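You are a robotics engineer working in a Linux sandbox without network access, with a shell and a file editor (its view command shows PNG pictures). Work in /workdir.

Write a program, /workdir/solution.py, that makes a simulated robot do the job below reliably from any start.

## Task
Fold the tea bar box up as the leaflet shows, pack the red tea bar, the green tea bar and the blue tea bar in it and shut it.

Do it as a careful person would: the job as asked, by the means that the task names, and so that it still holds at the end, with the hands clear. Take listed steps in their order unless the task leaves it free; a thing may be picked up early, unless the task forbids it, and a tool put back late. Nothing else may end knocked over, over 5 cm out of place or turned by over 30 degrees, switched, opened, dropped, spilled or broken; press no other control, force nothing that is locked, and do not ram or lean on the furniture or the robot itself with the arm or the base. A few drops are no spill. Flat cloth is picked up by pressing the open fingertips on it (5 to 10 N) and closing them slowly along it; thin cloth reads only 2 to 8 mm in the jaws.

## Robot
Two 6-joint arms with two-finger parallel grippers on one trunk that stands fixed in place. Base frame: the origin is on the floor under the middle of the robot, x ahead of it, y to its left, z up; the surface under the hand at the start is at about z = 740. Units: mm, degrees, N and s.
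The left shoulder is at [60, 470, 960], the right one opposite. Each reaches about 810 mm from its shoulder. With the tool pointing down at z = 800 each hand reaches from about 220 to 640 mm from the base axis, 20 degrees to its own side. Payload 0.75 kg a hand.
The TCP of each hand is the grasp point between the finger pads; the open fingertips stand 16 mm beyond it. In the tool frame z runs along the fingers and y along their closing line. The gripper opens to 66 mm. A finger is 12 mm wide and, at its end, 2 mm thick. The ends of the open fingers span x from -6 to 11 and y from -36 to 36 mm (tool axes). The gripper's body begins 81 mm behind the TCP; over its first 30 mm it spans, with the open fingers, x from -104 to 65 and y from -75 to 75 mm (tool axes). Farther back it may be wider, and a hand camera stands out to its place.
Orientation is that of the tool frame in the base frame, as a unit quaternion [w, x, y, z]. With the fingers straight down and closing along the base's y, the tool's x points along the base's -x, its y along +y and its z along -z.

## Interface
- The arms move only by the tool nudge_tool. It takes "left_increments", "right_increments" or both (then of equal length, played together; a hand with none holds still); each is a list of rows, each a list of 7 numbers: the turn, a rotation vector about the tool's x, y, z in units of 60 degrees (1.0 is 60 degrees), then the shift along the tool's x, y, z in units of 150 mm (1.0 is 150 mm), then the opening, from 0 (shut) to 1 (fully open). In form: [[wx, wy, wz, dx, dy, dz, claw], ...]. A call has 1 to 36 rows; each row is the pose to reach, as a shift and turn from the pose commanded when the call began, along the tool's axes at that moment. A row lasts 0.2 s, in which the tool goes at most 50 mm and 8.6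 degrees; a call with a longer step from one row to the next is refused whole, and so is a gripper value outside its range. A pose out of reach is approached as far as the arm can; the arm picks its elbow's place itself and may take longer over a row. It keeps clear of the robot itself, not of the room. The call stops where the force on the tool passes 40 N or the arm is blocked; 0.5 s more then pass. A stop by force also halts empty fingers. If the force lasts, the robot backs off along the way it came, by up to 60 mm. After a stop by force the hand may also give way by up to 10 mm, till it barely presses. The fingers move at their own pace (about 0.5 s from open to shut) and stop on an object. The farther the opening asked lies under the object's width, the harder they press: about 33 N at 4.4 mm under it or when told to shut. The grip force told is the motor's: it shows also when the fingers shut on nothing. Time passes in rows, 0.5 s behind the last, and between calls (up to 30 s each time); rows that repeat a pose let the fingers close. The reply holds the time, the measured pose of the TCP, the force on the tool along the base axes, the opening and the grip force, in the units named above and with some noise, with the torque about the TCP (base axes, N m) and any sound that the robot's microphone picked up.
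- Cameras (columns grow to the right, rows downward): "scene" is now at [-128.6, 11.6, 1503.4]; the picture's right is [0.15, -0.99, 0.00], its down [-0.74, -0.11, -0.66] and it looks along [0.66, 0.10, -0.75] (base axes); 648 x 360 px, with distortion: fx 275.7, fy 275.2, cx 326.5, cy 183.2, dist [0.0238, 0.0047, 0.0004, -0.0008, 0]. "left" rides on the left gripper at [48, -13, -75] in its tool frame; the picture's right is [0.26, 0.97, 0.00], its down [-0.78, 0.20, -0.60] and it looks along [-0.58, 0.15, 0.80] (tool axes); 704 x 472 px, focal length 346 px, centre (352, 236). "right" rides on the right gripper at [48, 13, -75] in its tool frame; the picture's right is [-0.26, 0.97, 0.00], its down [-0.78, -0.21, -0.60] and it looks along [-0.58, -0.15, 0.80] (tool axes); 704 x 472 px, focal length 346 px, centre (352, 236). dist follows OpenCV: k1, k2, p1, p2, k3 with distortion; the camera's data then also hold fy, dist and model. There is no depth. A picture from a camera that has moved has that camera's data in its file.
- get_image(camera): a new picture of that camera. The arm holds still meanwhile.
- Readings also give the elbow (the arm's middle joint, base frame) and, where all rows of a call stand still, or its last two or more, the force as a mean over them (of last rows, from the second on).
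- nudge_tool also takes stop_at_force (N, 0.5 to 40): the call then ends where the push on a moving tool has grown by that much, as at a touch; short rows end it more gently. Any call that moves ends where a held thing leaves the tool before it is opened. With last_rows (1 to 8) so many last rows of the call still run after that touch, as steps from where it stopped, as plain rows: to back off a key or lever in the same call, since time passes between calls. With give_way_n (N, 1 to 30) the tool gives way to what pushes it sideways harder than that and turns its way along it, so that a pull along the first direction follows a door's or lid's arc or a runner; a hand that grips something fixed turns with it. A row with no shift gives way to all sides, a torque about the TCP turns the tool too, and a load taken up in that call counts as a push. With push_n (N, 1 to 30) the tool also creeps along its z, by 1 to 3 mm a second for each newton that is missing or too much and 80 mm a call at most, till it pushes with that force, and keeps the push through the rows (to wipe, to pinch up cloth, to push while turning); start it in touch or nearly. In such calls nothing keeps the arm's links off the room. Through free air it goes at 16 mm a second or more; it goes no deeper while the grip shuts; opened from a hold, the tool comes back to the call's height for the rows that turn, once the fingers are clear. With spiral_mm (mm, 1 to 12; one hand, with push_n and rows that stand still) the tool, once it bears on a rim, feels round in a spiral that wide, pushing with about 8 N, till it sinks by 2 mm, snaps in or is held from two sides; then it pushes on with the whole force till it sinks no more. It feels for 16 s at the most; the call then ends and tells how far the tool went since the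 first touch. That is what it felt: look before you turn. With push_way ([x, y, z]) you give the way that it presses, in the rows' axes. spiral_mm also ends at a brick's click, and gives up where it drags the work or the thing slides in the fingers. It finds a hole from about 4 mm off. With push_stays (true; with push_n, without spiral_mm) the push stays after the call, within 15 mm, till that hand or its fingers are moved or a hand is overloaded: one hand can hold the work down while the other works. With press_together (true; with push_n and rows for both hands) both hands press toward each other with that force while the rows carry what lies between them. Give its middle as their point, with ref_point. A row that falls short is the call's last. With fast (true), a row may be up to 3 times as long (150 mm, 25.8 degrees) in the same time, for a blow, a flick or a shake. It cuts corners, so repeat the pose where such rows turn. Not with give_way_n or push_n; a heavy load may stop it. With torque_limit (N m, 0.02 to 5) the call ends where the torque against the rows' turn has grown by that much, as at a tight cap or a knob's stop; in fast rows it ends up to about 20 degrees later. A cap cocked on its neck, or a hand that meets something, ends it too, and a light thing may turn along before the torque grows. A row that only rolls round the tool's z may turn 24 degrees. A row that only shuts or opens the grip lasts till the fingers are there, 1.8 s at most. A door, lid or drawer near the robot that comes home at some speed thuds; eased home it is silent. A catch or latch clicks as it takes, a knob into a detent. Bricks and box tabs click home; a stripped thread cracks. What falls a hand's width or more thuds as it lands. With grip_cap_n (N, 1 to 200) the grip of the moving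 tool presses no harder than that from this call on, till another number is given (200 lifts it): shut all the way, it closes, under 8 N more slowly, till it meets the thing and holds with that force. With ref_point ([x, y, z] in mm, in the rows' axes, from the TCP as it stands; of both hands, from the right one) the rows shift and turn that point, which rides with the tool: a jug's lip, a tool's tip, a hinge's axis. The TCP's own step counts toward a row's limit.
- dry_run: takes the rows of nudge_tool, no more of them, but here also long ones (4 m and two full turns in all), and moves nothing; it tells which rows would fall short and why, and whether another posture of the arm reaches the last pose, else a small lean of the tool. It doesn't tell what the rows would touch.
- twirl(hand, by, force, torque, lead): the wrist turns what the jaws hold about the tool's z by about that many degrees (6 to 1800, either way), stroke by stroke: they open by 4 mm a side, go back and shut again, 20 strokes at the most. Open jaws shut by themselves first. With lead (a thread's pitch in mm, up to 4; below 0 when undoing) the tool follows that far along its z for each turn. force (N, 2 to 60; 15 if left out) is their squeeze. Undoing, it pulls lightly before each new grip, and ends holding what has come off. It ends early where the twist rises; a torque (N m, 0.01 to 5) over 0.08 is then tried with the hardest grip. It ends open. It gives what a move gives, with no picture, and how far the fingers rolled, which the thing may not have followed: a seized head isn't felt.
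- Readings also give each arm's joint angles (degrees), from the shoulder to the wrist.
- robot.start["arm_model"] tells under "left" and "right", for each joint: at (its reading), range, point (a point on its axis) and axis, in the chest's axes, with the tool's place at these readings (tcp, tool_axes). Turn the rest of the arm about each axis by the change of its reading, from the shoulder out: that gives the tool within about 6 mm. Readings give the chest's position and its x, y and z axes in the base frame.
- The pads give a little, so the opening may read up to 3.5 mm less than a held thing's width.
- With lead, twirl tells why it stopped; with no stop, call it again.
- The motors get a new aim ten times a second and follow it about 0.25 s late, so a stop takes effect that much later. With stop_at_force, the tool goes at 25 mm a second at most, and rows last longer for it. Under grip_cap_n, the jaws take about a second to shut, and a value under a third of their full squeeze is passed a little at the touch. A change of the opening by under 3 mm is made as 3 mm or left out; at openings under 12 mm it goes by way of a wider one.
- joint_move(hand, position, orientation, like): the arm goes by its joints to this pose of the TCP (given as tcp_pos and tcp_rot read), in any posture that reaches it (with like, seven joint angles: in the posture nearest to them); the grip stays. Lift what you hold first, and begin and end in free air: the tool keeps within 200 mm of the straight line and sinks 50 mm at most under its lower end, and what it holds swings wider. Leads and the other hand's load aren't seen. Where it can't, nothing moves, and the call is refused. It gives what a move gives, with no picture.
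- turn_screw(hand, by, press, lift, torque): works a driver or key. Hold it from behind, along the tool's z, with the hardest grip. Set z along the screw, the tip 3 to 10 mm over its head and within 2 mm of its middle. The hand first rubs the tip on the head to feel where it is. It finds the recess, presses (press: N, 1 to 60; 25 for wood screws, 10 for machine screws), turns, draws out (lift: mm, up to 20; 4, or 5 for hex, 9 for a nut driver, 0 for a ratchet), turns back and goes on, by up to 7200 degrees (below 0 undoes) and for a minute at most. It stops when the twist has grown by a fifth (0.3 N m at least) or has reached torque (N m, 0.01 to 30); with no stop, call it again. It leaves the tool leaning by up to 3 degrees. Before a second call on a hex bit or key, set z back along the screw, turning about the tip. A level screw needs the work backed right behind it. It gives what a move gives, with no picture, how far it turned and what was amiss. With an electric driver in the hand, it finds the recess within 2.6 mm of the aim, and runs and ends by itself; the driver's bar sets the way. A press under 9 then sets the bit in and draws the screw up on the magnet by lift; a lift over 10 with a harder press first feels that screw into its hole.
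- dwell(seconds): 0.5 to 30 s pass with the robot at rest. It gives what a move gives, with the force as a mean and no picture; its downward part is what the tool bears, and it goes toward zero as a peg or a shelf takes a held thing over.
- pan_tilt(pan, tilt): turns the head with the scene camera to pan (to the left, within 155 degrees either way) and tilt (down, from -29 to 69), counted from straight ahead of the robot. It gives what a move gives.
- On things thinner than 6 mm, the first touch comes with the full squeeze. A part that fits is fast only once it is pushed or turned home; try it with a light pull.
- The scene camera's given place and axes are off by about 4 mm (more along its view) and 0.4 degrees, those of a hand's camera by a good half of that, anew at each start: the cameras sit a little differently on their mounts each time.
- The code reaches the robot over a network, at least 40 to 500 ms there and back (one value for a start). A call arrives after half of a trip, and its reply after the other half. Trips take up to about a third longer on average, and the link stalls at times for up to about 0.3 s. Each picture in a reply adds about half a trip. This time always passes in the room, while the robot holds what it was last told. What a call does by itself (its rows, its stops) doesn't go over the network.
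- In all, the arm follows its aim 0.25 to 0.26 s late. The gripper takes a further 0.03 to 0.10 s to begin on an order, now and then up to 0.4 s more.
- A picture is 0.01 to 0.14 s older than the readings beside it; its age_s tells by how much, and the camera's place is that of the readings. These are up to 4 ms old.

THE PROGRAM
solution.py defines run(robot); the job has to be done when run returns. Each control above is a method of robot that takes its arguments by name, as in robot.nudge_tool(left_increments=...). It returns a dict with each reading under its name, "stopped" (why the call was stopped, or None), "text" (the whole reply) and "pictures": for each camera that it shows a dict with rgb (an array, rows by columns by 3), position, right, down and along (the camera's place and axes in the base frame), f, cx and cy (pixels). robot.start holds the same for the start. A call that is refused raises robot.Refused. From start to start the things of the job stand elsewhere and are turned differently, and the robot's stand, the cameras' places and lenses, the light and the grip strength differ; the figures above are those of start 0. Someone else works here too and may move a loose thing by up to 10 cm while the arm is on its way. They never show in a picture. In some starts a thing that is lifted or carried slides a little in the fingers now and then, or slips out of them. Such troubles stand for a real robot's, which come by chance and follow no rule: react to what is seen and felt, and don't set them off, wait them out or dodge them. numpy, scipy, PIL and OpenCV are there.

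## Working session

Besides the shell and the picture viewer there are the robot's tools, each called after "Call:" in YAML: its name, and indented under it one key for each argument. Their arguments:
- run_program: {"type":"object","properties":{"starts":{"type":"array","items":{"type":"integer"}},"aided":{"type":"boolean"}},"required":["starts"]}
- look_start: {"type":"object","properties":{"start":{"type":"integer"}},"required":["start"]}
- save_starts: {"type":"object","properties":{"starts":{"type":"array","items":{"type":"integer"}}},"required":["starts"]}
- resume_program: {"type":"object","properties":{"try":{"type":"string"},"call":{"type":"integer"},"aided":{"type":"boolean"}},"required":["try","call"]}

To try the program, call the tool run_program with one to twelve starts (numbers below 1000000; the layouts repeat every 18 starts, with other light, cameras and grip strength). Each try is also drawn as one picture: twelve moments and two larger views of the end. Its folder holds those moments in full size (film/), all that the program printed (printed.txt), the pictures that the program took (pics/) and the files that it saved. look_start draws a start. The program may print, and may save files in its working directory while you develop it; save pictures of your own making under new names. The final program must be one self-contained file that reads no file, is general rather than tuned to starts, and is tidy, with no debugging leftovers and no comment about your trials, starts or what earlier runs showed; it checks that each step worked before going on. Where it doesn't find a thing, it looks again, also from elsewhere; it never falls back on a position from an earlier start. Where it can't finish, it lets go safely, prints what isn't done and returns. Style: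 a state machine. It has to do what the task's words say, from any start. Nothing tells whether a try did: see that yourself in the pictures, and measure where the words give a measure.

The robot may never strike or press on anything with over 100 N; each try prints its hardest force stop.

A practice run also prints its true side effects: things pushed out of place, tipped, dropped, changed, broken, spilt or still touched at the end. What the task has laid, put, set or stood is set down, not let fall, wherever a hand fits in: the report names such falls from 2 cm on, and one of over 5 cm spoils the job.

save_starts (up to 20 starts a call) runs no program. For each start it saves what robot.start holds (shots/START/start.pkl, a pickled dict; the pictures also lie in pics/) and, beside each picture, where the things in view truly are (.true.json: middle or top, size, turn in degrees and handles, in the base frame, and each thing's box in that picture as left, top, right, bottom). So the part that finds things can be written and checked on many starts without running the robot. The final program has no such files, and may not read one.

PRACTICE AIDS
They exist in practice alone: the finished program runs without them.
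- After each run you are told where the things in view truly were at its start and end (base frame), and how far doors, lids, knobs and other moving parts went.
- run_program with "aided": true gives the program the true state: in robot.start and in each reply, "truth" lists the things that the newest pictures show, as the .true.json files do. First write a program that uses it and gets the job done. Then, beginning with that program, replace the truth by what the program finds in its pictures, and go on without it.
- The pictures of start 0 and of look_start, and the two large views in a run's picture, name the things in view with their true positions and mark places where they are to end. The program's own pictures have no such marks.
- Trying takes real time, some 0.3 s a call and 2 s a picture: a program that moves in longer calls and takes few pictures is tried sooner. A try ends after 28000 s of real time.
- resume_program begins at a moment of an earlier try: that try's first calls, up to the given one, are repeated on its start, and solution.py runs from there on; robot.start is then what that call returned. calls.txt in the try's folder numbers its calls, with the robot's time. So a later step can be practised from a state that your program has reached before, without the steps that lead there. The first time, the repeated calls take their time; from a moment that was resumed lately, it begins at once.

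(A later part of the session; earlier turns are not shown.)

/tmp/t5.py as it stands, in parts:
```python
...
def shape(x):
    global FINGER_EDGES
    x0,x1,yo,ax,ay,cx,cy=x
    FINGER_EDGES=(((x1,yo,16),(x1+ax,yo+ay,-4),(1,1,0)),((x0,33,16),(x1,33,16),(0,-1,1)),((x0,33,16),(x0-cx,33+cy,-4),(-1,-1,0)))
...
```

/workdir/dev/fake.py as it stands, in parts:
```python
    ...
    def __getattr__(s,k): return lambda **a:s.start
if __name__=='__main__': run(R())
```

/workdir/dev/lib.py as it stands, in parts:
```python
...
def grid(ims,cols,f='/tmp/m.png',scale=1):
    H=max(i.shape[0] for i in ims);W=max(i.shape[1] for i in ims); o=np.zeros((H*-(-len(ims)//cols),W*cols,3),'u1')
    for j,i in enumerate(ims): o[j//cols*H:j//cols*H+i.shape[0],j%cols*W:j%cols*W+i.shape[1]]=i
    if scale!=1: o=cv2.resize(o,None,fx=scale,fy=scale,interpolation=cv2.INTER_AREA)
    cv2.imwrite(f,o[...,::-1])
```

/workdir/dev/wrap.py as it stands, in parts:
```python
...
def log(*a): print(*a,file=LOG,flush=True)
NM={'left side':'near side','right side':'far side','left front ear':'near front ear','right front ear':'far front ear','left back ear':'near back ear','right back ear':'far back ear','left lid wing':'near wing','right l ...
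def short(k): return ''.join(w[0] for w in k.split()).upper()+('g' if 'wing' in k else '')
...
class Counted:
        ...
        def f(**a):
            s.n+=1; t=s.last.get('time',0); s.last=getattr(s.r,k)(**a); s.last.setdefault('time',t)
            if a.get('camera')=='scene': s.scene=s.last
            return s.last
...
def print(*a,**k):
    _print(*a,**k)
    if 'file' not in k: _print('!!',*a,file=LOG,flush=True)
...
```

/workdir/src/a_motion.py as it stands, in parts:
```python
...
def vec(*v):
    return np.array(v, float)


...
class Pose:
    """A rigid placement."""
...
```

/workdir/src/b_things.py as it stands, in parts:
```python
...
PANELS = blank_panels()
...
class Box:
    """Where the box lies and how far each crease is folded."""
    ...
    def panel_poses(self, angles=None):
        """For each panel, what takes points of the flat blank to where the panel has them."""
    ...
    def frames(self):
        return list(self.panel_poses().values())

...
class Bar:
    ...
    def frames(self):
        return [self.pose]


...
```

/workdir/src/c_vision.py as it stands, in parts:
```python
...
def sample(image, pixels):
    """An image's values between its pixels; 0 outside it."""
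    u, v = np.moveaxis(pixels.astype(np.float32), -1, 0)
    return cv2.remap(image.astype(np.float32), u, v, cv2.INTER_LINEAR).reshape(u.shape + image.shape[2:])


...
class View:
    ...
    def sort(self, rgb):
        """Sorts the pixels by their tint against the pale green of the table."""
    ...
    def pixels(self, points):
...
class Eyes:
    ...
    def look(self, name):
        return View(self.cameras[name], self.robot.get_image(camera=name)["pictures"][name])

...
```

Call:
run_program:
  starts: [1,3,5,8,12]
  aided: true

```text
start 1: the program ran to its end; ended at 212 s after 138 calls; force stops 0; side effects: none; picture: runs/060_start1/film.png
truly, at the start (base frame, mm): tea bar box middle [388.0, 113.0, 741.0], turned 14.0 degrees; tea bar middle [267.0, -215.0, 749.0], turned -123.0 degrees; tea bar box inside top [388.0, 114.0, 743.0], turned 14.0 degrees; tea bar middle [510.0, -282.0, 749.0], turned 6.0 degrees; tea bar middle [485.0, -170.0, 749.0], turned 144.0 degrees; tea bar box left side middle [282.0, 86.0, 741.0], turned to 0.0 degrees (shut 90.0, open 0.0); tea bar box back wall middle [366.0, 204.0, 741.0], turned to -0.0 degrees (shut 90.0, open 0.0); tea bar box left back ear middle [260.0, 177.0, 741.0], turned to 0.0 degrees (shut 90.0, open 0.0); tea bar box front wall middle [411.0, 21.0, 741.0], turned to -0.0 degrees (shut 90.0, open 0.0); tea bar box left front ear middle [306.0, -7.0, 741.0], turned to -0.0 degrees (shut 90.0, open 0.0); tea bar box wall top middle [418.0, -4.0, 741.0], turned to -0.0 degrees (shut 90.0, open 0.0); tea bar box right side middle [494.0, 139.0, 741.0], turned to 0.0 degrees (shut 90.0, open 0.0); tea bar box inner wall middle [424.0, -28.0, 741.0], turned to 0.0 degrees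 (shut 90.0, open 0.0); tea bar box right back ear middle [471.0, 230.0, 741.0], turned to 0.0 degrees (shut 90.0, open 0.0); tea bar box lid middle [344.0, 291.0, 741.0], turned to -0.0 degrees (shut 90.0, open 0.0); tea bar box left lid wing middle [247.0, 269.0, 741.0], turned to 0.0 degrees (shut 90.0, open 0.0)
truly, at the end (base frame, mm): tea bar box middle [378.0, 55.0, 742.0], turned 3.0 degrees; tea bar middle [356.0, -348.0, 749.0], turned -124.0 degrees; tea bar box inside top [378.0, 57.0, 743.0], turned 3.0 degrees; tea bar box lid flap middle [365.0, 323.0, 742.0], turned to 0.0 degrees (shut 90.0, open 0.0); tea bar box left lid wing middle [270.0, 236.0, 742.0], turned to 0.1 degrees (shut 90.0, open 0.0); tea bar box lid middle [369.0, 238.0, 741.0], turned to 0.0 degrees (shut 90.0, open 0.0); tea bar box left back ear middle [282.0, 144.0, 763.0], turned to -0.2 degrees (shut 90.0, open 0.0); tea bar box back wall middle [373.0, 149.0, 742.0], turned to -0.0 degrees (shut 90.0, open 0.0); tea bar box right back ear middle [467.0, 153.0, 763.0], turned to -8.4 degrees (shut 90.0, open 0.0); tea bar box left side middle [287.0, 51.0, 764.0], turned to 77.7 degrees (shut 90.0, open 0.0); tea bar box right side middle [468.0, 60.0, 764.0], turned to 81.8 degrees (shut 90.0, open 0.0)
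truly, parts that move: tea bar box left side turns from 90 (shut) to 0 (open) degrees: 0 at the start, 0 to 137.9 on the way, 77.7 at the end; tea bar box back wall turns from 90 (shut) to 0 (open) degrees: -0 at the start, -0.1 to -0 on the way, -0 at the end; tea bar box left back ear turns from 90 (shut) to 0 (open) degrees: 0 at the start, -5 to 0.1 on the way, -0.2 at the end; tea bar box front wall turns from 90 (shut) to 0 (open) degrees: -0 at the start, -0 to 0.1 on the way, 0.1 at the end; tea bar box left front ear turns from 90 (shut) to 0 (open) degrees: -0 at the start, -5 to -0 on the way, -0.2 at the end; tea bar box wall top turns from 90 (shut) to 0 (open) degrees: -0 at the start, -0.1 to -0 on the way, -0.1 at the end; tea bar box right side turns from 90 (shut) to 0 (open) degrees: 0 at the start, 0 to 144.7 on the way, 81.8 at the end; tea bar box inner wall turns from 90 (shut) to 0 (open) degrees: 0 at the start, 0 to 0.1 on the way, 0.1 at the end
sides: the far side stands at 6 degrees only
sides: the near side stands at 79 degrees only

start 3: the program ran to its end; ended at 424 s after 247 calls; force stops 0; side effects: none; picture: runs/060_start3/film.png
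truly, at the start (base frame, mm): tea bar box middle [415.0, 97.0, 741.0], turned -14.0 degrees; tea bar middle [296.0, -107.0, 749.0], turned -26.0 degrees; tea bar box inside top [415.0, 99.0, 743.0], turned -14.0 degrees; tea bar middle [571.0, -37.0, 749.0], turned -122.0 degrees; tea bar middle [445.0, -132.0, 749.0], turned 116.0 degrees; tea bar box left side middle [309.0, 123.0, 741.0], turned to 0.0 degrees (shut 90.0, open 0.0); tea bar box left front ear middle [286.0, 29.0, 741.0], turned to -0.0 degrees (shut 90.0, open 0.0); tea bar box left back ear middle [331.0, 214.0, 741.0], turned to 0.0 degrees (shut 90.0, open 0.0); tea bar box front wall middle [392.0, 5.0, 741.0], turned to -0.0 degrees (shut 90.0, open 0.0); tea bar box back wall middle [437.0, 189.0, 741.0], turned to -0.0 degrees (shut 90.0, open 0.0); tea bar box wall top middle [386.0, -20.0, 741.0], turned to -0.0 degrees (shut 90.0, open 0.0); tea bar box inner wall middle [380.0, -45.0, 741.0], turned to 0.0 degrees (shut 90.0, open 0.0); tea bar box left lid wing middle [363.0, 301.0, 741.0], turned to 0.0 degrees (shut 90.0, open 0.0); tea bar box right side middle [521.0, 71.0, 741.0], turned to 0.0 degrees (shut 90.0, open 0.0); tea bar box lid middle [458.0, 275.0, 741.0], turned to -0.0 degrees (shut 90.0, open 0.0); tea bar box right front ear middle [498.0, -23.0, 741.0], turned to -0.0 degrees (shut 90.0, open 0.0)
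truly, at the end (base frame, mm): tea bar box middle [385.0, 53.0, 742.0], turned -3.0 degrees; tea bar box lid flap middle [397.0, 321.0, 742.0], turned to 0.1 degrees (shut 90.0, open 0.0); tea bar box left lid wing middle [294.0, 244.0, 742.0], turned to 0.1 degrees (shut 90.0, open 0.0); tea bar box lid middle [393.0, 236.0, 742.0], turned to -0.0 degrees (shut 90.0, open 0.0); tea bar box left back ear middle [324.0, 123.0, 766.0], turned to 93.6 degrees (shut 90.0, open 0.0); tea bar box back wall middle [389.0, 148.0, 742.0], turned to 0.0 degrees (shut 90.0, open 0.0); tea bar box right back ear middle [464.0, 138.0, 766.0], turned to 38.6 degrees (shut 90.0, open 0.0); tea bar box left side middle [296.0, 57.0, 764.0], turned to 84.1 degrees (shut 90.0, open 0.0)
truly, parts that move: tea bar box left side turns from 90 (shut) to 0 (open) degrees: 0 at the start, 0 to 159.3 on the way, 84.1 at the end; tea bar box left front ear turns from 90 (shut) to 0 (open) degrees: -0 at the start, -71 to 154.5 on the way, 82.3 at the end; tea bar box left back ear turns from 90 (shut) to 0 (open) degrees: 0 at the start, -73.3 to 168.6 on the way, 93.6 at the end; tea bar box front wall turns from 90 (shut) to 0 (open) degrees: -0 at the start, -0 to 29.6 on the way, 10 at the end; tea bar box back wall turns from 90 (shut) to 0 (open) degrees: -0 at the start, -0.5 to 0.2 on the way, 0 at the end; tea bar box wall top turns from 90 (shut) to 0 (open) degrees: -0 at the start, -0.2 to 29.2 on the way, 9.8 at the end; tea bar box inner wall turns from 90 (shut) to 0 (open) degrees: 0 at the start, -1.5 to 15 on the way, 0.9 at the end; tea bar box left lid wing turns from 90 (shut) to 0 (open) degrees: 0 at the start, 0 to 0.1 on the way, 0.1 at the end
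sides: the far side stands at 3 degrees only
front_wall: the finger slips off the panel's edge
front_wall: the finger slips off the panel's edge

start 5: the program ran to its end; ended at 411 s after 237 calls; force stops 0; side effects: none; picture: runs/060_start5/film.png
truly, at the start (base frame, mm): tea bar box middle [411.0, 59.0, 741.0], turned 30.0 degrees; tea bar middle [351.0, -287.0, 749.0], turned 29.0 degrees; tea bar box inside top [410.0, 61.0, 743.0], turned 30.0 degrees; tea bar middle [475.0, -225.0, 749.0], turned -150.0 degrees; tea bar middle [623.0, -276.0, 749.0], turned -62.0 degrees; tea bar box left side middle [316.0, 5.0, 741.0], turned to 0.0 degrees (shut 90.0, open 0.0); tea bar box back wall middle [364.0, 141.0, 741.0], turned to -0.0 degrees (shut 90.0, open 0.0); tea bar box left back ear middle [269.0, 86.0, 741.0], turned to 0.0 degrees (shut 90.0, open 0.0); tea bar box front wall middle [457.0, -23.0, 741.0], turned to -0.0 degrees (shut 90.0, open 0.0); tea bar box left front ear middle [364.0, -79.0, 741.0], turned to -0.0 degrees (shut 90.0, open 0.0); tea bar box lid middle [319.0, 218.0, 741.0], turned to -0.0 degrees (shut 90.0, open 0.0); tea bar box wall top middle [470.0, -45.0, 741.0], turned to -0.0 degrees (shut 90.0, open 0.0); tea bar box left lid wing middle [232.0, 171.0, 741.0], turned to 0.0 degrees (shut 90.0, open 0.0); tea bar box right side middle [505.0, 113.0, 741.0], turned to 0.0 degrees (shut 90.0, open 0.0); tea bar box right back ear middle [458.0, 195.0, 741.0], turned to 0.0 degrees (shut 90.0, open 0.0); tea bar box inner wall middle [483.0, -67.0, 741.0], turned to 0.0 degrees (shut 90.0, open 0.0)
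truly, at the end (base frame, mm): tea bar box middle [375.0, 46.0, 742.0], turned 2.0 degrees; tea bar box lid flap middle [365.0, 314.0, 742.0], turned to 0.0 degrees (shut 90.0, open 0.0); tea bar box left lid wing middle [269.0, 229.0, 742.0], turned to 0.1 degrees (shut 90.0, open 0.0); tea bar box lid middle [368.0, 230.0, 741.0], turned to -0.0 degrees (shut 90.0, open 0.0); tea bar box left back ear middle [306.0, 111.0, 769.0], turned to 93.3 degrees (shut 90.0, open 0.0); tea bar box back wall middle [371.0, 141.0, 742.0], turned to -0.0 degrees (shut 90.0, open 0.0); tea bar box right back ear middle [439.0, 115.0, 769.0], turned to 93.8 degrees (shut 90.0, open 0.0); tea bar box left side middle [284.0, 43.0, 764.0], turned to 77.9 degrees (shut 90.0, open 0.0)
truly, parts that move: tea bar box left side turns from 90 (shut) to 0 (open) degrees: 0 at the start, 0 to 140.8 on the way, 77.9 at the end; tea bar box back wall turns from 90 (shut) to 0 (open) degrees: -0 at the start, -0.1 to 0.1 on the way, -0 at the end; tea bar box left back ear turns from 90 (shut) to 0 (open) degrees: 0 at the start, -10.4 to 172 on the way, 93.3 at the end; tea bar box front wall turns from 90 (shut) to 0 (open) degrees: -0 at the start, -0.1 to 33.4 on the way, 12.1 at the end; tea bar box left front ear turns from 90 (shut) to 0 (open) degrees: -0 at the start, -10.4 to 153.4 on the way, 81.3 at the end; tea bar box lid turns from 90 (shut) to 0 (open) degrees: -0 at the start, -0.1 to 0.2 on the way, -0 at the end; tea bar box wall top turns from 90 (shut) to 0 (open) degrees: -0 at the start, -0.2 to 19.2 on the way, 6 at the end; tea bar box left lid wing turns from 90 (shut) to 0 (open) degrees: 0 at the start, 0 to 0.1 on the way, 0.1 at the end
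sides: the far side stands at 0 degrees only
front_wall: the front wall still lies flat
front_wall: the finger slips off the panel's edge

start 8: the program ran to its end; ended at 236 s after 148 calls; force stops 0; side effects: none; picture: runs/060_start8/film.png
truly, at the start (base frame, mm): tea bar box middle [472.0, 231.0, 741.0], turned 12.0 degrees; tea bar middle [298.0, -79.0, 749.0], turned 153.0 degrees; tea bar box inside top [472.0, 233.0, 743.0], turned 12.0 degrees; tea bar middle [396.0, -75.0, 749.0], turned 69.0 degrees; tea bar middle [509.0, -235.0, 749.0], turned -148.0 degrees; tea bar box left front ear middle [385.0, 114.0, 741.0], turned to -0.0 degrees (shut 90.0, open 0.0); tea bar box left side middle [365.0, 209.0, 741.0], turned to 0.0 degrees (shut 90.0, open 0.0); tea bar box inner wall middle [502.0, 89.0, 741.0], turned to 0.0 degrees (shut 90.0, open 0.0); tea bar box wall top middle [497.0, 114.0, 741.0], turned to -0.0 degrees (shut 90.0, open 0.0); tea bar box left back ear middle [346.0, 301.0, 741.0], turned to 0.0 degrees (shut 90.0, open 0.0); tea bar box front wall middle [491.0, 139.0, 741.0], turned to -0.0 degrees (shut 90.0, open 0.0); tea bar box back wall middle [453.0, 324.0, 741.0], turned to -0.0 degrees (shut 90.0, open 0.0); tea bar box left lid wing middle [337.0, 393.0, 741.0], turned to 0.0 degrees (shut 90.0, open 0.0); tea bar box right side middle [579.0, 254.0, 741.0], turned to 0.0 degrees (shut 90.0, open 0.0); tea bar box right front ear middle [598.0, 159.0, 741.0], turned to -0.0 degrees (shut 90.0, open 0.0); tea bar box lid middle [434.0, 411.0, 741.0], turned to 0.0 degrees (shut 90.0, open 0.0)
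truly, at the end (base frame, mm): tea bar box middle [375.0, 52.0, 742.0], turned 0.0 degrees; tea bar box lid flap middle [374.0, 320.0, 742.0], turned to 0.0 degrees (shut 90.0, open 0.0); tea bar box left lid wing middle [275.0, 237.0, 742.0], turned to 0.1 degrees (shut 90.0, open 0.0); tea bar box lid middle [374.0, 235.0, 741.0], turned to 0.0 degrees (shut 90.0, open 0.0); tea bar box left back ear middle [283.0, 145.0, 763.0], turned to 0.6 degrees (shut 90.0, open 0.0); tea bar box back wall middle [375.0, 146.0, 742.0], turned to -0.0 degrees (shut 90.0, open 0.0); tea bar box right back ear middle [475.0, 143.0, 763.0], turned to -28.7 degrees (shut 90.0, open 0.0); tea bar box left side middle [283.0, 51.0, 764.0], turned to 76.4 degrees (shut 90.0, open 0.0); tea bar box right side middle [463.0, 52.0, 764.0], turned to 85.9 degrees (shut 90.0, open 0.0)
truly, parts that move: tea bar box left front ear turns from 90 (shut) to 0 (open) degrees: -0 at the start, -6.4 to 0.6 on the way, 0.6 at the end; tea bar box left side turns from 90 (shut) to 0 (open) degrees: 0 at the start, 0 to 138.8 on the way, 76.4 at the end; tea bar box inner wall turns from 90 (shut) to 0 (open) degrees: 0 at the start, 0 to 0.1 on the way, 0.1 at the end; tea bar box wall top turns from 90 (shut) to 0 (open) degrees: -0 at the start, -0.1 to -0 on the way, -0.1 at the end; tea bar box left back ear turns from 90 (shut) to 0 (open) degrees: 0 at the start, -6.4 to 0.6 on the way, 0.6 at the end; tea bar box front wall turns from 90 (shut) to 0 (open) degrees: -0 at the start, -0 to 0.1 on the way, 0.1 at the end; tea bar box back wall turns from 90 (shut) to 0 (open) degrees: -0 at the start, -0 to 0.1 on the way, -0 at the end; tea bar box left lid wing turns from 90 (shut) to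 0 (open) degrees: 0 at the start, 0 to 0.1 on the way, 0.1 at the end
sides: the far side stands at 5 degrees only
sides: the near side stands at 77 degrees only

start 12: the program ran to its end; ended at 160 s after 92 calls; force stops 0; side effects: none; picture: runs/060_start12/film.png
truly, at the start (base frame, mm): tea bar box middle [347.0, 116.0, 741.0], turned -2.0 degrees; tea bar middle [232.0, -123.0, 749.0], turned 3.0 degrees; tea bar box inside top [347.0, 117.0, 743.0], turned -2.0 degrees; tea bar middle [384.0, -225.0, 749.0], turned 9.0 degrees; tea bar middle [487.0, -205.0, 749.0], turned -107.0 degrees; tea bar box left front ear middle [234.0, 24.0, 741.0], turned to -0.0 degrees (shut 90.0, open 0.0); tea bar box front wall middle [343.0, 21.0, 741.0], turned to -0.0 degrees (shut 90.0, open 0.0); tea bar box wall top middle [341.0, -4.0, 741.0], turned to -0.0 degrees (shut 90.0, open 0.0); tea bar box left side middle [237.0, 120.0, 741.0], turned to 0.0 degrees (shut 90.0, open 0.0); tea bar box inner wall middle [340.0, -30.0, 741.0], turned to 0.0 degrees (shut 90.0, open 0.0); tea bar box right front ear middle [451.0, 14.0, 741.0], turned to -0.0 degrees (shut 90.0, open 0.0); tea bar box left back ear middle [242.0, 214.0, 741.0], turned to 0.0 degrees (shut 90.0, open 0.0); tea bar box back wall middle [351.0, 210.0, 741.0], turned to -0.0 degrees (shut 90.0, open 0.0); tea bar box right side middle [456.0, 111.0, 741.0], turned to 0.0 degrees (shut 90.0, open 0.0); seconds bin middle [780.0, -310.0, 770.0], turned -93.0 degrees; tea bar box right back ear middle [459.0, 205.0, 741.0], turned to 0.0 degrees (shut 90.0, open 0.0)
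truly, at the end (base frame, mm): tea bar box middle [387.0, 52.0, 742.0], turned -2.0 degrees; tea bar middle [336.0, -313.0, 749.0], turned 3.0 degrees; tea bar box lid flap middle [395.0, 319.0, 741.0], turned to 0.0 degrees (shut 90.0, open 0.0); tea bar box left lid wing middle [294.0, 241.0, 742.0], turned to 0.0 degrees (shut 90.0, open 0.0); tea bar box lid middle [392.0, 235.0, 742.0], turned to 0.0 degrees (shut 90.0, open 0.0); tea bar box left back ear middle [281.0, 148.0, 742.0], turned to 0.1 degrees (shut 90.0, open 0.0); tea bar box right lid wing middle [491.0, 235.0, 742.0], turned to 0.0 degrees (shut 90.0, open 0.0); tea bar box back wall middle [390.0, 146.0, 742.0], turned to -0.0 degrees (shut 90.0, open 0.0); tea bar box left side middle [278.0, 55.0, 742.0], turned to 0.0 degrees (shut 90.0, open 0.0)
truly, parts that move: tea bar box left front ear turns from 90 (shut) to 0 (open) degrees: -0 at the start, -0 to -0 on the way, 0 at the end; tea bar box front wall turns from 90 (shut) to 0 (open) degrees: -0 at the start, -0 to -0 on the way, 0 at the end; tea bar box wall top turns from 90 (shut) to 0 (open) degrees: -0 at the start, -0 to -0 on the way, 0 at the end; tea bar box left side turns from 90 (shut) to 0 (open) degrees: 0 at the start, 0 to 0 on the way, 0 at the end; tea bar box inner wall turns from 90 (shut) to 0 (open) degrees: 0 at the start, 0 to 0 on the way, 0 at the end; tea bar box right front ear turns from 90 (shut) to 0 (open) degrees: -0 at the start, -0 to -0 on the way, 0 at the end; tea bar box left back ear turns from 90 (shut) to 0 (open) degrees: 0 at the start, 0 to 0.1 on the way, 0.1 at the end; tea bar box back wall turns from 90 (shut) to 0 (open) degrees: -0 at the start, -0 to -0 on the way, -0 at the end
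sides: the left hand can't reach [494.  85. 771.]
sides: the left hand can't reach [495.  85. 771.]
```

```bash
cd /workdir; sed -i '$d' dev/wrap.py; cat > dev/l.sh <<'E'
#!/bin/sh
# l.sh RUN_start FROM [N] : log from a pattern on, without trims
sed -n "/$2/,\$p" /workdir/runs/$1/log.txt | grep -v -E "settle|let_go|aside/travel|park/travel" | sed -E 's/^[0-9]+ #//; s/ [a-z_]+\/([a-z_]+\/[a-z_]+) / \1 /; s/,741,|,742,/,/; s/ \| *$//' | cut -c1-${W:-170} | head -${3:-40}
E
chmod +x dev/l.sh; dev/l.sh 060_start1 "STATE sides" 52
```

```text
64 STATE sides
65 press/approach R(2,-17,16) e(2,3,6) F(0,-3,1) w66
68 hold_for/press R(0,-20,3) e(0,0,-2) F(2,2,19) w66
69 hold_for/press R(0,-20,3) e(0,0,-2) F(1,6,25) w66
70 SEE sides/hold_for [378.   57.5   0.8] err[-3.8  1.3  0.1]
71 press/approach L(104,36,8) e(-1,-1,-1) F(1,0,0) w66 R(0,-20,3) e(0,0,-2) F(3,5,24) w66
72 lever/press L(104,36,2) e(-1,-1,-2) F(2,-1,13) w66 R(0,-20,3) e(0,0,-2) F(4,6,23) w66
73 fold_up/lever L(94,36,5) e(-5,0,-4) F(18,-4,-2) w66 R(-1,-21,3) e(-1,-1,-2) F(-7,1,25) w66 | box(379,56,2,0) 
74 lever/rise L(91,37,20) e(-4,0,-6) F(13,-2,-2) w66 R(-1,-21,3) e(-1,-1,-2) F(-5,0,29) w66 | FS=22 
75 lever/rise L(56,25,12) e(-32,-12,-26) F(3,-3,-2) w66 R(-1,-21,3) e(-1,-1,-2) F(-3,0,27) w66 | FS=7 
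76 sides/fold_up L(105,39,19) e(0,2,-1) F(-2,2,1) w66 R(-1,-21,3) e(-1,-1,-2) F(-1,1,29) w66
78 SEE fold_up/check_fold [374.8  56.5   1.8] err[-3.8  0.7 -0.1] FS=6/7
!! sides: the far side stands at 6 degrees only
84 STATE sides
86 press/approach R(2,-22,10) e(2,-2,0) F(-2,-2,1) w66
87 hold_for/press R(2,-21,3) e(2,-1,-2) F(3,4,19) w65
88 hold_for/press R(2,-21,3) e(2,-1,-2) F(2,3,26) w65
89 SEE sides/hold_for [374.7  56.5   2. ] err[-3.9  0.7  0. ] FS=6/7
90 press/approach L(102,36,7) e(-2,0,-2) F(0,1,1) w66 R(2,-21,3) e(1,-1,-2) F(2,3,26) w65
91 lever/press L(103,36,2) e(-2,0,-1) F(-1,1,14) w65 R(2,-22,3) e(2,-1,-2) F(3,4,24) w65
92 fold_up/lever L(95,36,6) e(-4,-1,-3) F(16,-3,-1) w66 R(1,-22,3) e(1,-2,-2) F(-6,0,27) w66 | FS=10 box(377,55,3,0) 
93 lever/rise L(90,36,21) e(-5,0,-4) F(15,-3,0) w66 R(1,-22,3) e(0,-2,-2) F(-6,0,26) w66 | FS=30 
94 lever/rise L(86,38,23) e(-2,2,-14) F(14,-3,2) w66 R(0,-22,3) e(0,-2,-2) F(-3,0,24) w66 | FS=34 
95 sides/fold_up L(105,38,20) e(0,1,-1) F(-3,3,1) w66 R(0,-22,3) e(0,-1,-2) F(1,0,29) w66 | FS=12 
97 SEE fold_up/check_fold [372.9  56.7   3.8] err[-2.7  1.1  0.1] FS=18/12
98 sides/fold_up L(102,38,3) e(1,2,-6) F(4,-4,-1) w66
99 sides/fold_up L(68,40,38) e(11,3,3) F(6,-3,1) w22 | FS=101 box(375,56,4,0) 
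100 fold_up/follow L(60,40,33) e(11,4,6) F(5,-2,3) w22 | FS=117 
101 follow/insist L(56,40,31) e(8,4,4) F(5,0,0) w22 | FS=124 
102 follow/insist L(49,39,30) e(1,2,3) F(2,2,2) w22 | FS=133 
103 follow/insist L(49,39,30) e(1,2,3) F(1,5,5) w22
104 fold_up/follow L(52,35,24) e(10,-1,8) F(5,4,19) w22 | FS=137 FBE=-4 
105 follow/insist L(51,35,22) e(9,-2,7) F(5,3,22) w22 | FS=140 FBE=-10 
106 follow/insist L(50,35,21) e(8,-2,6) F(9,0,20) w23 | FS=142 FBE=-15 
107 follow/insist L(49,35,20) e(7,-2,5) F(12,0,21) w23 | FS=145 FBE=-22 
108 sides/fold_up L(82,38,96) e(-1,1,-4) F(0,1,-2) w22 | FS=82 FBE=-8 
110 SEE sides/check_fold [374.3  57.5   4.2] err[-1.1  1.9  0.6] FS=89/82 FFE=-33 FBE=-19/-8
111 press/approach L(-108,37,7) e(-3,1,-2) F(-1,0,1) w66 R(-1,-23,3) e(-1,-2,-2) F(-1,-1,29) w65
113 lever/press L(-104,35,3) e(1,-2,-1) F(1,-3,8) w66 R(-1,-23,3) e(-1,-2,-2) F(0,-1,28) w65
114 lever/press L(-104,35,3) e(1,-2,-1) F(1,-3,14) w66 R(-1,-23,3) e(-1,-2,-2) F(-1,-1,28) w65
115 fold_up/lever L(-100,35,6) e(-1,-2,-3) F(-15,2,-3) w66 R(-1,-23,3) e(-1,-2,-2) F(5,0,28) w65 | NS=3 
116 lever/rise L(-96,35,24) e(-1,-2,0) F(-14,2,1) w66 R(-1,-23,3) e(0,-2,-2) F(5,-1,28) w65 | NS=27 
117 lever/rise L(-94,35,27) e(-5,-2,-6) F(-11,1,0) w66 R(-1,-23,3) e(0,-2,-2) F(2,0,28) w65 | NS=31 
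118 sides/fold_up L(-103,37,19) e(2,0,-2) F(1,1,1) w66 R(-1,-23,3) e(0,-2,-2) F(-2,0,28) w65 | NS=10 
120 SEE fold_up/check_fold [372.6  56.9   3.6] err[-3.4  1.1  0.4] NS=8/10 FS=88/82 FFE=-33 FBE=-19/-8
121 sides/fold_up L(-103,36,6) e(1,-1,0) F(0,3,0) w66
122 sides/fold_up L(-65,31,37) e(-7,-5,3) F(-4,2,4) w22 | NS=107 box(378,55,3,0) 
123 fold_up/follow L(-52,31,30) e(-4,-5,3) F(-2,1,4) w22 | NS=130 
124 follow/insist L(-51,31,29) e(-2,-6,2) F(-3,1,4) w22 | NS=133 
125 follow/insist L(-50,31,29) e(-2,-5,2) F(-4,0,6) w22
126 follow/insist L(-51,33,28) e(-2,-4,1) F(-4,-3,4) w22
127 fold_up/follow L(-48,33,26) e(-6,-4,11) F(-11,6,23) w23 | NS=138 NFE=-5 NBE=-5 
```

```bash
cd /workdir; W=150 dev/l.sh 060_start3 "STATE front_ears" 64 | sed -E 's/ [RL]\([^)]*\) e\([^)]*\) F\([^)]*\) w[0-9]+( \||$)/&/' 
```

```text
148 STATE front_ears
149 release/lift R(3,-21,83) e(0,-2,-2) F(1,-1,-1) w66
151 press/approach L(0,104,9) e(0,1,0) F(-2,1,1) w60
152 hold_for/press L(1,104,4) e(1,1,-1) F(0,0,23) w60
153 SEE front_ears/hold_for [378.8  57.8  -1.4] err[-0.4  1.8 -0.6] NS=113/88 NFE=-38 NBE=-41/-36 FS=127/84 FFE=-33 FBE=-53/-4
154 fold_ear/approach R(-101,-114,16) e(1,1,0) F(-1,-1,1) w50
155 front_ears/fold_ear R(-39,-71,16) e(5,-1,0) F(2,2,-1) w0 | NFE=99 FFE=-4 
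156 front_ears/fold_ear R(-72,-34,15) e(-5,0,-1) F(-4,-3,1) w24 | NS=91 NFE=154 box(382,57,0,0) 
157 front_ears/fold_ear R(-75,-95,85) e(-1,0,-1) F(-1,0,-1) w65 | NS=85 NFE=82 
159 SEE front_ears/check_fold [382.4  58.3   0. ] err[ 0.8  1.3 -0.1] NS=113/85 NFE=82/82 NBE=-42/-36 FS=127/84 FFE=-34 FBE=-53/-4
160 fold_ear/approach R(99,-118,17) e(4,-3,1) F(-2,-2,0) w50
163 front_ears/fold_ear R(39,-72,16) e(-1,-2,0) F(-3,-3,0) w0 | FFE=96 
164 front_ears/fold_ear R(73,-42,16) e(9,-8,0) F(1,-2,2) w24 | FS=93 FFE=150 box(380,57,0,0) 
165 front_ears/fold_ear R(68,-95,84) e(-2,0,-2) F(1,1,-2) w62 | FS=78 FFE=64 
167 SEE front_ears/check_fold [381.9  58.2  -0.2] err[1.5 1.4 0.1] NS=112/85 NFE=82 NBE=-42/-36 FS=127/78 FFE=82/64 FBE=-53/-4
167 STATE back_ears
168 release/lift L(-1,104,83) e(2,2,-2) F(0,-1,-2) w60
170 press/approach R(-2,-104,9) e(-2,2,0) F(0,1,1) w59
173 hold_for/press R(0,-105,3) e(0,1,-1) F(0,1,20) w59
174 hold_for/press R(0,-105,3) e(0,1,-1) F(2,2,24) w59
175 SEE back_ears/hold_for [381.7  58.5  -0.3] err[ 1.5  1.1 -0.1] NS=112/85 NFE=82/82 NBE=-42 FS=127/78 FFE=82/65 FBE=-52
176 fold_ear/approach L(109,113,15) e(1,2,-1) F(-3,1,0) w50
179 back_ears/fold_ear L(40,72,15) e(-1,1,-1) F(-3,1,1) w0 | FS=77 FBE=95 
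180 back_ears/fold_ear L(85,42,16) e(12,10,0) F(1,4,1) w9 | FS=92 FBE=38 box(382,54,-1,0) 
181 back_ears/fold_ear L(69,87,86) e(0,1,0) F(0,0,-2) w61 | FS=84 
183 SEE back_ears/check_fold [382.7  56.1  -1.7] err[ 1.3  1.9 -0.5] NS=111/85 NFE=82/82 NBE=-42 FS=127/84 FFE=82/65 FBE=93/38
184 fold_ear/approach L(-107,108,18) e(-2,-3,2) F(-1,0,1) w50
187 back_ears/fold_ear L(-42,70,18) e(3,0,2) F(2,-1,-1) w0 | NBE=98 
188 back_ears/fold_ear L(-79,34,15) e(-2,3,-1) F(0,0,-2) w12 | NS=89 NBE=169 box(386,53,-2,0) 
189 back_ears/fold_ear L(-74,86,88) e(0,0,2) F(1,0,-2) w61 | NS=84 NBE=94 
191 SEE back_ears/check_fold [386.2  54.4  -2.9] err[ 0.4  1.8 -0.6] NS=111/84 NFE=82/82 NBE=93/94 FS=127/84 FFE=82/65 FBE=93
191 STATE front_wall
192 release/lift R(2,-106,85) e(1,-3,0) F(0,0,-2) w59
194 press/approach L(0,32,10) e(0,0,0) F(-1,2,1) w0
195 hold_for/press L(1,31,5) e(1,-1,0) F(0,-1,20) w0
196 hold_for/press L(1,31,5) e(1,-1,-1) F(0,2,24) w0
197 SEE front_wall/hold_for [386.3  54.3  -2.9] err[ 0.5  1.9 -0.6] NS=111/84 NFE=82/82 NBE=93/94 FS=127/84 FFE=82/65 FBE=93/38
198 press/approach L(1,32,5) e(1,0,0) F(1,-2,23) w0 R(-42,-158,12) e(3,2,2) F(-1,0,0) w30
201 lever/press L(1,32,5) e(1,0,0) F(2,-2,21) w0 R(-47,-163,4) e(-3,-3,0) F(-2,-5,18) w30
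202 lever/press L(1,32,5) e(1,0,0) F(1,-1,21) w0 R(-47,-164,4) e(-3,-4,0) F(-5,-6,15) w30
203 raise_front/lever L(1,32,5) e(1,0,0) F(0,8,25) w0 R(-47,-153,6) e(-3,0,-4) F(-2,-12,-3) w32
204 lever/rise L(1,32,5) e(1,0,0) F(1,4,23) w0 R(-48,-134,55) e(-3,12,7) F(0,-6,0) w31 | FW=10 WT=29 IW=15 
205 raise_front/lever L(1,32,5) e(1,0,0) F(2,-3,23) w0 R(-45,-160,43) e(0,0,-1) F(1,1,-0) w30 | FW=0 WT=7 IW=-2 
206 press/approach L(1,32,5) e(1,0,0) F(2,-4,21) w0 R(-45,-161,10) e(0,-1,1) F(0,0,1) w30
207 lever/press L(1,32,5) e(1,0,0) F(3,-3,20) w0 R(-46,-161,4) e(-1,-1,0) F(-1,-1,14) w29
208 raise_front/lever L(1,32,5) e(1,0,0) F(1,4,22) w0 R(-44,-144,15) e(0,10,6) F(1,-5,-2) w31 | FW=4 WT=17 IW=6 
209 raise_front/lever L(1,32,5) e(1,0,0) F(3,-1,23) w0 R(-43,-160,42) e(2,0,-2) F(2,1,-2) w30 | FW=0 WT=10 IW=1 
210 press/approach L(1,32,5) e(1,0,0) F(3,-3,21) w0 R(-43,-162,7) e(1,-2,-2) F(-1,0,2) w30
211 lever/press L(1,32,5) e(1,0,0) F(3,-3,20) w0 R(-43,-160,4) e(2,0,0) F(0,1,9) w29
212 lever/press L(1,32,5) e(1,0,0) F(3,-5,21) w0 R(-43,-160,4) e(2,0,0) F(0,-1,16) w29
213 raise_front/lever L(1,32,5) e(1,0,0) F(2,6,22) w0 R(-46,-137,18) e(-1,17,9) F(1,-4,-1) w31 | FW=7 WT=20 IW=8 
214 raise_front/lever L(1,32,5) e(1,0,-1) F(1,0,22) w0 R(-43,-160,43) e(2,0,-1) F(2,1,-1) w30 | FW=-0 WT=9 IW=1 
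!! front_wall: the finger slips off the panel's edge
220 STATE front_wall
222 press/approach L(1,30,11) e(1,-1,1) F(-2,0,1) w0
223 hold_for/press L(1,30,5) e(1,-2,0) F(2,-4,17) w0
224 hold_for/press L(1,30,5) e(1,-2,0) F(4,-4,23) w0
225 SEE front_wall/hold_for [386.6  54.2  -2.9] err[ 0.8  1.8 -0.5] WT=0/9 NS=111/84 NFE=82/82 NBE=93/94 FS=127/84 FFE=82/65 FBE=93/39
226 press/approach L(0,31,5) e(1,-1,0) F(2,-3,23) w0 R(-44,-158,10) e(0,2,1) F(0,1,1) w30
227 lever/press L(0,31,5) e(1,-1,0) F(3,-4,21) w0 R(-45,-159,4) e(-1,1,0) F(-2,-2,16) w30
228 raise_front/lever L(0,31,5) e(0,-1,0) F(1,2,25) w0 R(-45,-143,15) e(-1,10,6) F(-1,-5,-0) w31 | FW=4 WT=18 IW=6 
229 raise_front/lever L(0,31,5) e(0,-1,0) F(3,-2,24) w0 R(-46,-157,42) e(-1,3,-1) F(2,2,-1) w30 | FW=0 WT=9 IW=1 
230 press/approach L(0,31,5) e(0,-1,0) F(3,-4,22) w0 R(-45,-158,9) e(-1,2,0) F(0,0,1) w30
231 lever/press L(0,31,5) e(0,-1,0) F(4,-5,21) w0 R(-46,-159,4) e(-1,1,0) F(-1,1,12) w29
```

```bash
cd /workdir; cat dev/lib.py | cut -c1-220; ls runs/060_start3/pics | grep png | tr '\n' ' ' | cut -c1-900; grep SEE runs/060_start3/log.txt | cut -c1-150 | sed -n 5,16p
```

```text
import glob,pickle,json,sys,time
for _f in ('a_motion','b_things','c_vision'): exec(open(f'/workdir/src/{_f}.py').read())
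np.set_printoptions(precision=2,suppress=True,linewidth=200)
SHOTS=sorted(int(d.split('/')[-1]) for d in glob.glob('/workdir/shots/*'))
def shot(n): return pickle.load(open(f'/workdir/shots/{n}/start.pkl','rb')), json.load(open(f'/workdir/shots/{n}/pics/000_scene.true.json'))['things']
COL=dict(table=(0,160,160),card=(200,140,60),red=(255,0,0),green=(0,255,0),blue=(0,0,255))
def classes(v):
    o=np.repeat(v.light[...,None],3,2).clip(0,255).astype('u1')//2
    for k,c in COL.items(): o[v.masks[k]]=c
    return o
def overlay(v,rgb,things,reach=4,scale=1):
    o=cv2.resize(rgb,None,fx=scale,fy=scale,interpolation=cv2.INTER_CUBIC)
    for t in things:
        fr=t.frames(); c=t.shape.contour(fr,v.pose.p)
        for p in v.pixels(placed(fr,c.owner,c.points)): cv2.circle(o,tuple(np.round(((p+.5)*scale-.5).clip(-9999,9999)).astype(int)),0,(255,0,255),-1)
        tr=v.trace(t,reach); m=misses([tr])
        for p,e in zip(v.pixels(placed(fr,tr.owner,tr.points)),m): cv2.circle(o,tuple(np.round((p+.5)*scale-.5).astype(int)),1,(255,255,0) if abs(e)<1.5 else (255,0,0),-1)
    return o
def grid(ims,cols,f='/tmp/m.png',scale=1):
    H=max(i.shape[0] for i in ims);W=max(i.shape[1] for i in ims); o=np.zeros((H*-(-len(ims)//cols),W*cols,3),'u1')
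    for j,i in enumerate(ims): o[j//cols*H:j//cols*H+i.shape[0],j%cols*W:j%cols*W+i.shape[1]]=i
    if scale!=1: o=cv2.resize(o,None,fx=scale,fy=scale,interpolation=cv2.INTER_AREA)
    cv2.imwrite(f,o[...,::-1])
000_left.png 000_right.png 000_scene.png 004_scene.png 006_left.png 009_left.png 011_left.png 015_right.png 018_right.png 020_right.png 023_scene.png 032_scene.png 041_scene.png 049_scene.png 050_scene.png 073_scene.png 075_left.png 078_left.png 080_left.png 082_left.png 086_right.png 088_right.png 091_right.png 093_right.png 095_scene.png 102_scene.png 111_scene.png 112_left.png 127_scene.png 135_scene.png 136_left.png 149_scene.png 150_left.png 160_scene.png 161_left.png 173_scene.png 174_left.png 179_scene.png 185_scene.png 186_right.png 194_scene.png 195_right.png 203_scene.png 211_scene.png 212_left.png 220_scene.png 221_left.png 227_scene.png 257_scene.png 279_scene.png 
136 #83 SEE sides/hold_for [382.4  59.   -2.5] err[ 1.   1.4 -0.3]
150 #92 SEE sides/fold_up/check_fold [378.3  58.6  -0.5] err[ 1.5  0.8 -0.5] FS=3/6
173 #105 SEE sides/hold_for [378.4  58.7  -0.5] err[ 1.6  0.9 -0.5] FS=3/6
186 #113 SEE sides/fold_up/check_fold [377.4  58.1  -0. ] err[ 1.6  0.3 -0.8] FS=16/16
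203 #126 SEE sides/check_fold [377.5  58.3   0.3] err[ 1.7  0.5 -0.4] FS=127/142 FFE=-33 FBE=-52/-17
219 #136 SEE sides/fold_up/check_fold [377.3  58.9  -0. ] err[ 0.9  1.3 -0.4] NS=11/9 FS=127/84 FFE=-33 FBE=-52/-4
235 #148 SEE sides/check_fold [375.9  57.8  -2. ] err[-3.1  1.6 -1.2] NS=114/88 NFE=-37/-35 NBE=-40/-36 FS=128/84 FFE=-33 FBE=-52/-4
245 #153 SEE front_ears/hold_for [378.8  57.8  -1.4] err[-0.4  1.8 -0.6] NS=113/88 NFE=-38 NBE=-41/-36 FS=127/84 FFE=-33 FBE=-53/-4
259 #159 SEE front_ears/check_fold [382.4  58.3   0. ] err[ 0.8  1.3 -0.1] NS=113/85 NFE=82/82 NBE=-42/-36 FS=127/84 FFE=-34 FBE=-53/-4
276 #167 SEE front_ears/check_fold [381.9  58.2  -0.2] err[1.5 1.4 0.1] NS=112/85 NFE=82 NBE=-42/-36 FS=127/78 FFE=82/64 FBE=-53/-4
288 #175 SEE back_ears/hold_for [381.7  58.5  -0.3] err[ 1.5  1.1 -0.1] NS=112/85 NFE=82/82 NBE=-42 FS=127/78 FFE=82/65 FBE=-52
304 #183 SEE back_ears/check_fold [382.7  56.1  -1.7] err[ 1.3  1.9 -0.5] NS=111/85 NFE=82/82 NBE=-42 FS=127/84 FFE=82/65 FBE=93/38
```

```bash
cd /workdir; cat > dev/seen.py <<'E'
exec(open('/workdir/dev/lib.py').read())
from PIL import Image
NM={'left side':'near side','right side':'far side','left front ear':'near front ear','right front ear':'far front ear','left back ear':'near back ear','right back ear':'far back ear','left lid wing':'near wing','right lid wing':'far wing','lid flap':'flap'}
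class Fixed(View):
    pose=None
    def __init__(s,name,p,R,focal,centre,dist,tint,rgb):
        s.name=name; s.camera=type('C',(),dict(arm=name!='scene' or None,tint=tint))(); s.pose=Pose(p,R); s.focal,s.centre,s.distortion,s.rgb=focal,centre,dist,rgb
        s.sort(cv2.GaussianBlur(rgb.astype(np.float32),(0,0),.9 if name!='scene' else .6)+4)
def load(run):
    """entries of seen.pkl with their pictures"""
    d=f'/workdir/runs/{run}'; S=pickle.load(open(d+'/seen.pkl','rb'))
    calls=[l.split() for l in open(d+'/calls.txt')]; gi=[int(c[0]) for c in calls if c[3]=='get_image']
    pics=[f for f in sorted(glob.glob(d+'/pics/*.png'),key=lambda f:int(f.split('/')[-1].split('_')[0])) if not f.split('/')[-1].startswith('000')]
    gi=gi[len(gi)-len(pics):]
    import re
    now={}; hist=[]
    for l in open(d+'/log.txt'):
        m=re.match(r'\d+ #(\d+) ',l)
        if not m: continue
        for k,v in (re.findall(r' ([A-Z]+g?)=-?\d+/(-?\d+)',l) if ' SEE ' in l else re.findall(r' ([A-Z]+g?)=(-?\d+)',l)): now[k]=float(v)
        hist.append((int(m[1]),dict(now)))
    short=lambda k:''.join(w[0] for w in k.split()).upper()+('g' if 'wing' in k else '')
    for e in S:
        e['files']=[pics[gi.index(e['n']+1+i)] for i in range(len(e['views']))]
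        h=[a for n,a in hist if n<=e['n']+len(e['views'])]; h=h[-1] if h else {}
        e['true']={k:h.get(short(k),0.) for k in list(PANELS)[1:]}
        for t in e['truth'] or []:
            k=t['name'].replace('tea bar box ',''); k=NM.get(k,k)
            if k in e['true']: e['true'][k]=t['now']
    return S
def views(e): return [Fixed(*v,np.array(Image.open(f).convert('RGB'))) for v,f in zip(e['views'],e['files'])]
def wire(v,box,col,o,scale=1):
    for fr,ol in zip(box.frames(),box.shape.outlines):
        cv2.polylines(o,[np.round((v.pixels(fr@(ol+1.5*Z))+.5)*scale*8-4).clip(-30000,30000).astype(np.int32)],True,col,1,cv2.LINE_AA,3)
    return o
def show(es,draw=True):
    ims=[]
    for e in es:
        for v in views(e):
            sc=3 if v.name=='scene' else 1; o=cv2.resize(v.rgb,None,fx=sc,fy=sc,interpolation=cv2.INTER_CUBIC); b=Box(*e['after'])
            if draw: wire(v,b,(255,0,255),o,sc)
            if sc>1:
                c=(v.pixels(b.pose@vec(0,50,0))*sc).astype(int); x,y=np.clip(c[0]-352,0,o.shape[1]-704),np.clip(c[1]-236,0,o.shape[0]-472); o=o[y:y+472,x:x+704]
            ims.append(o)
    return ims
if __name__=='__main__' and len(sys.argv)>2 and sys.argv[0].endswith('seen.py'):
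    S=load(sys.argv[1]); es=[min(S,key=lambda e:abs(e['n']+1-abs(int(n)))) for n in sys.argv[2:]]
    grid(sum((show([e],n[0]!='-') for e,n in zip(es,sys.argv[2:])),[]),2)
E
python3 dev/seen.py 060_start3 148 -159 -183
```

```text
(no output)
```

View /tmp/m.png

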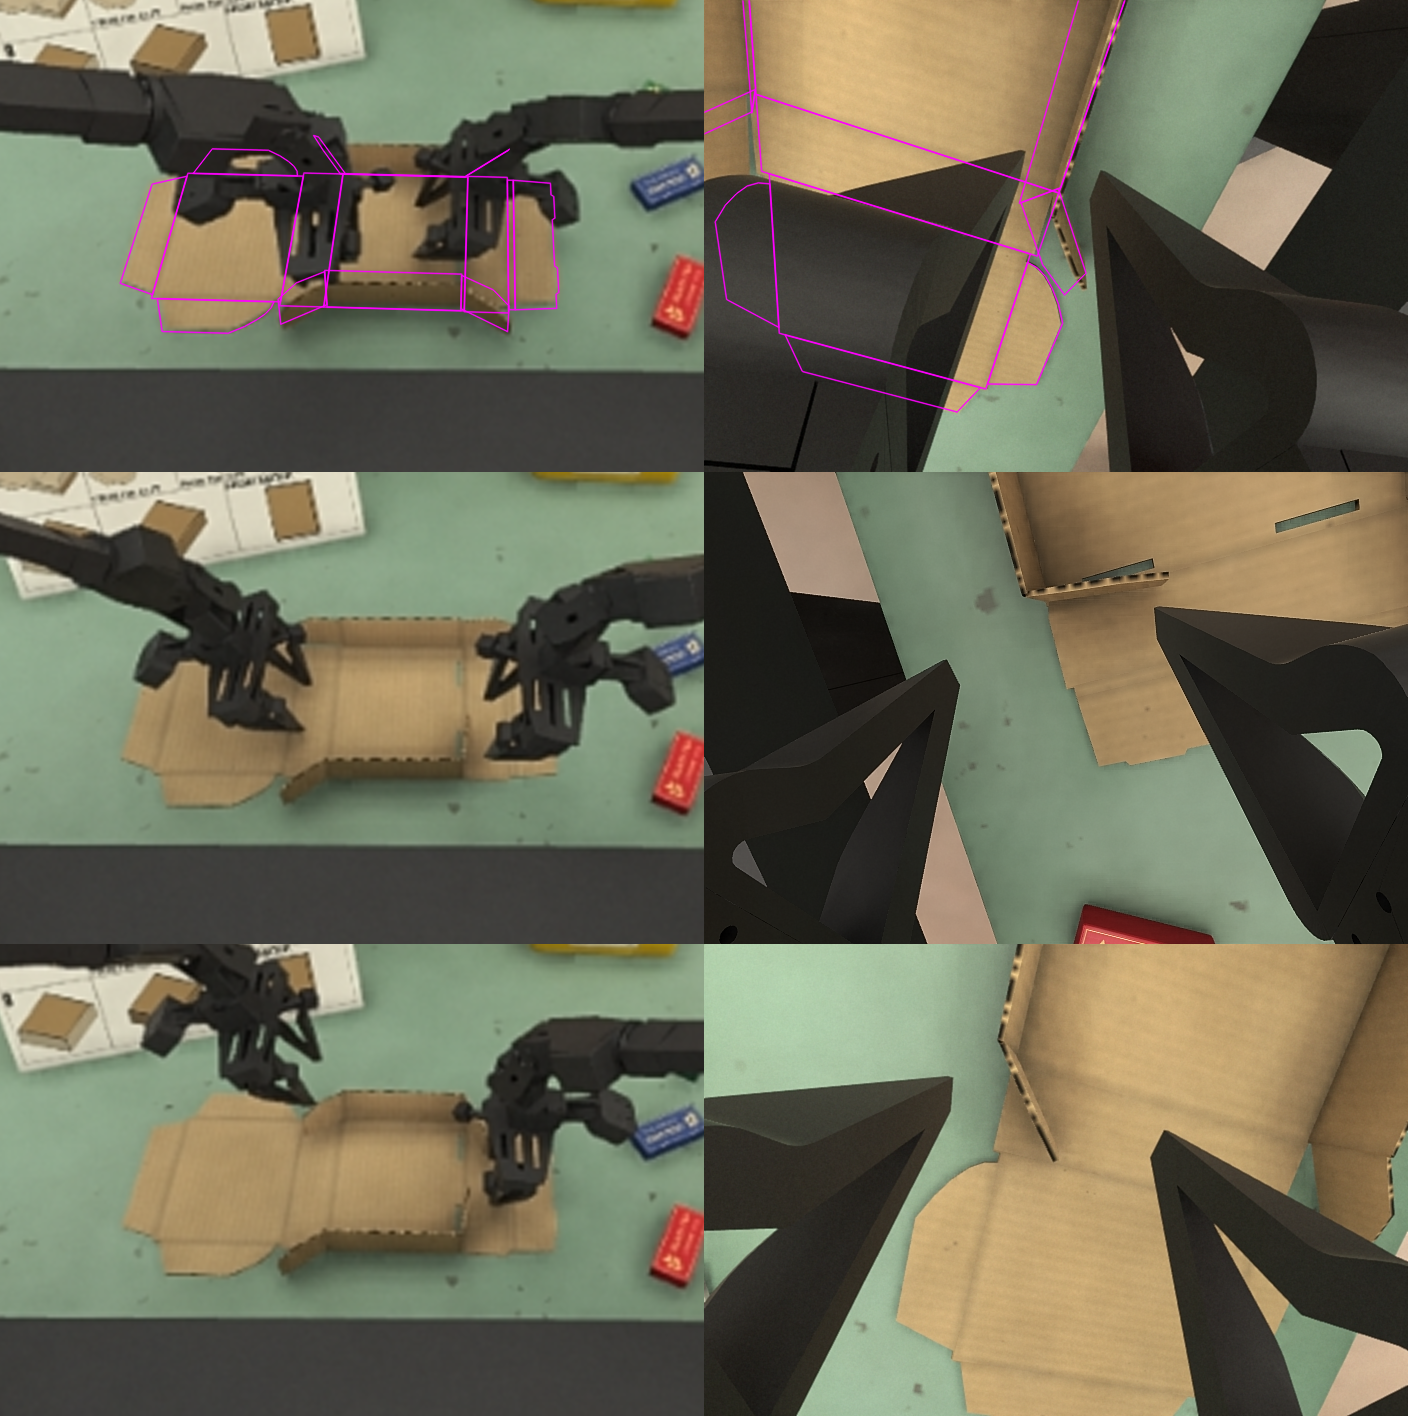

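```bash
cd /workdir; cat > /tmp/t8.py <<'E'
exec(open('/workdir/dev/seen.py').read())
S=load('060_start3'); ims=[]
for n,names in((159,['near side','near front ear']),(183,['far side','far back ear']),(191,['near side','near back ear']),(167,['far side','far front ear'])):
    e=min(S,key=lambda e:abs(e['n']+2-n)); b=Box(e['after'][0],e['true']); P=b.panel_poses()
    for v in views(e):
      for k in names:
        s=PANELS[k].hinge[0]/abs(PANELS[k].hinge[0]); y=np.arange(-68,68,.25) if 'side' in k else (np.arange(68,120,.25)*np.sign(PANELS[k].hinge[1]))
        g=np.stack(np.meshgrid([s*(131.5 if 'side' in k else 130)],y,np.arange(-4,7,.25),indexing='ij'),-1)[0].transpose(1,0,2)
        ims.append(sample(v.rgb,v.pixels(P[k]@g)).astype('u1'))
        L=sample(v.light,v.pixels(P[k]@g))[22]; F=abs(np.fft.rfft((L-L.mean())*np.hanning(len(L)),8192)); f=np.fft.rfftfreq(8192,.25); F[f<1/25]=0; print(n,v.name,k,round(1/f[F.argmax()],1),round(F.max()/len(L)*4/L.mean(),2))
grid(ims,2)
E
python3 /tmp/t8.py
```

```text
159 scene near side 16.9 0.16
159 scene near front ear 25.0 0.04
159 right near side 17.4 0.48
159 right near front ear 7.7 0.03
183 scene far side 17.4 0.05
183 scene far back ear 25.0 0.12
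183 left far side 25.0 0.28
183 left far back ear 21.6 0.36
191 scene near side 17.2 0.09
191 scene near back ear 19.5 0.07
191 left near side 25.0 0.35
191 left near back ear 20.7 0.26
167 scene far side 16.7 0.01
167 scene far front ear 14.4 0.01
167 right far side 25.0 0.36
167 right far front ear 7.7 0.06
```

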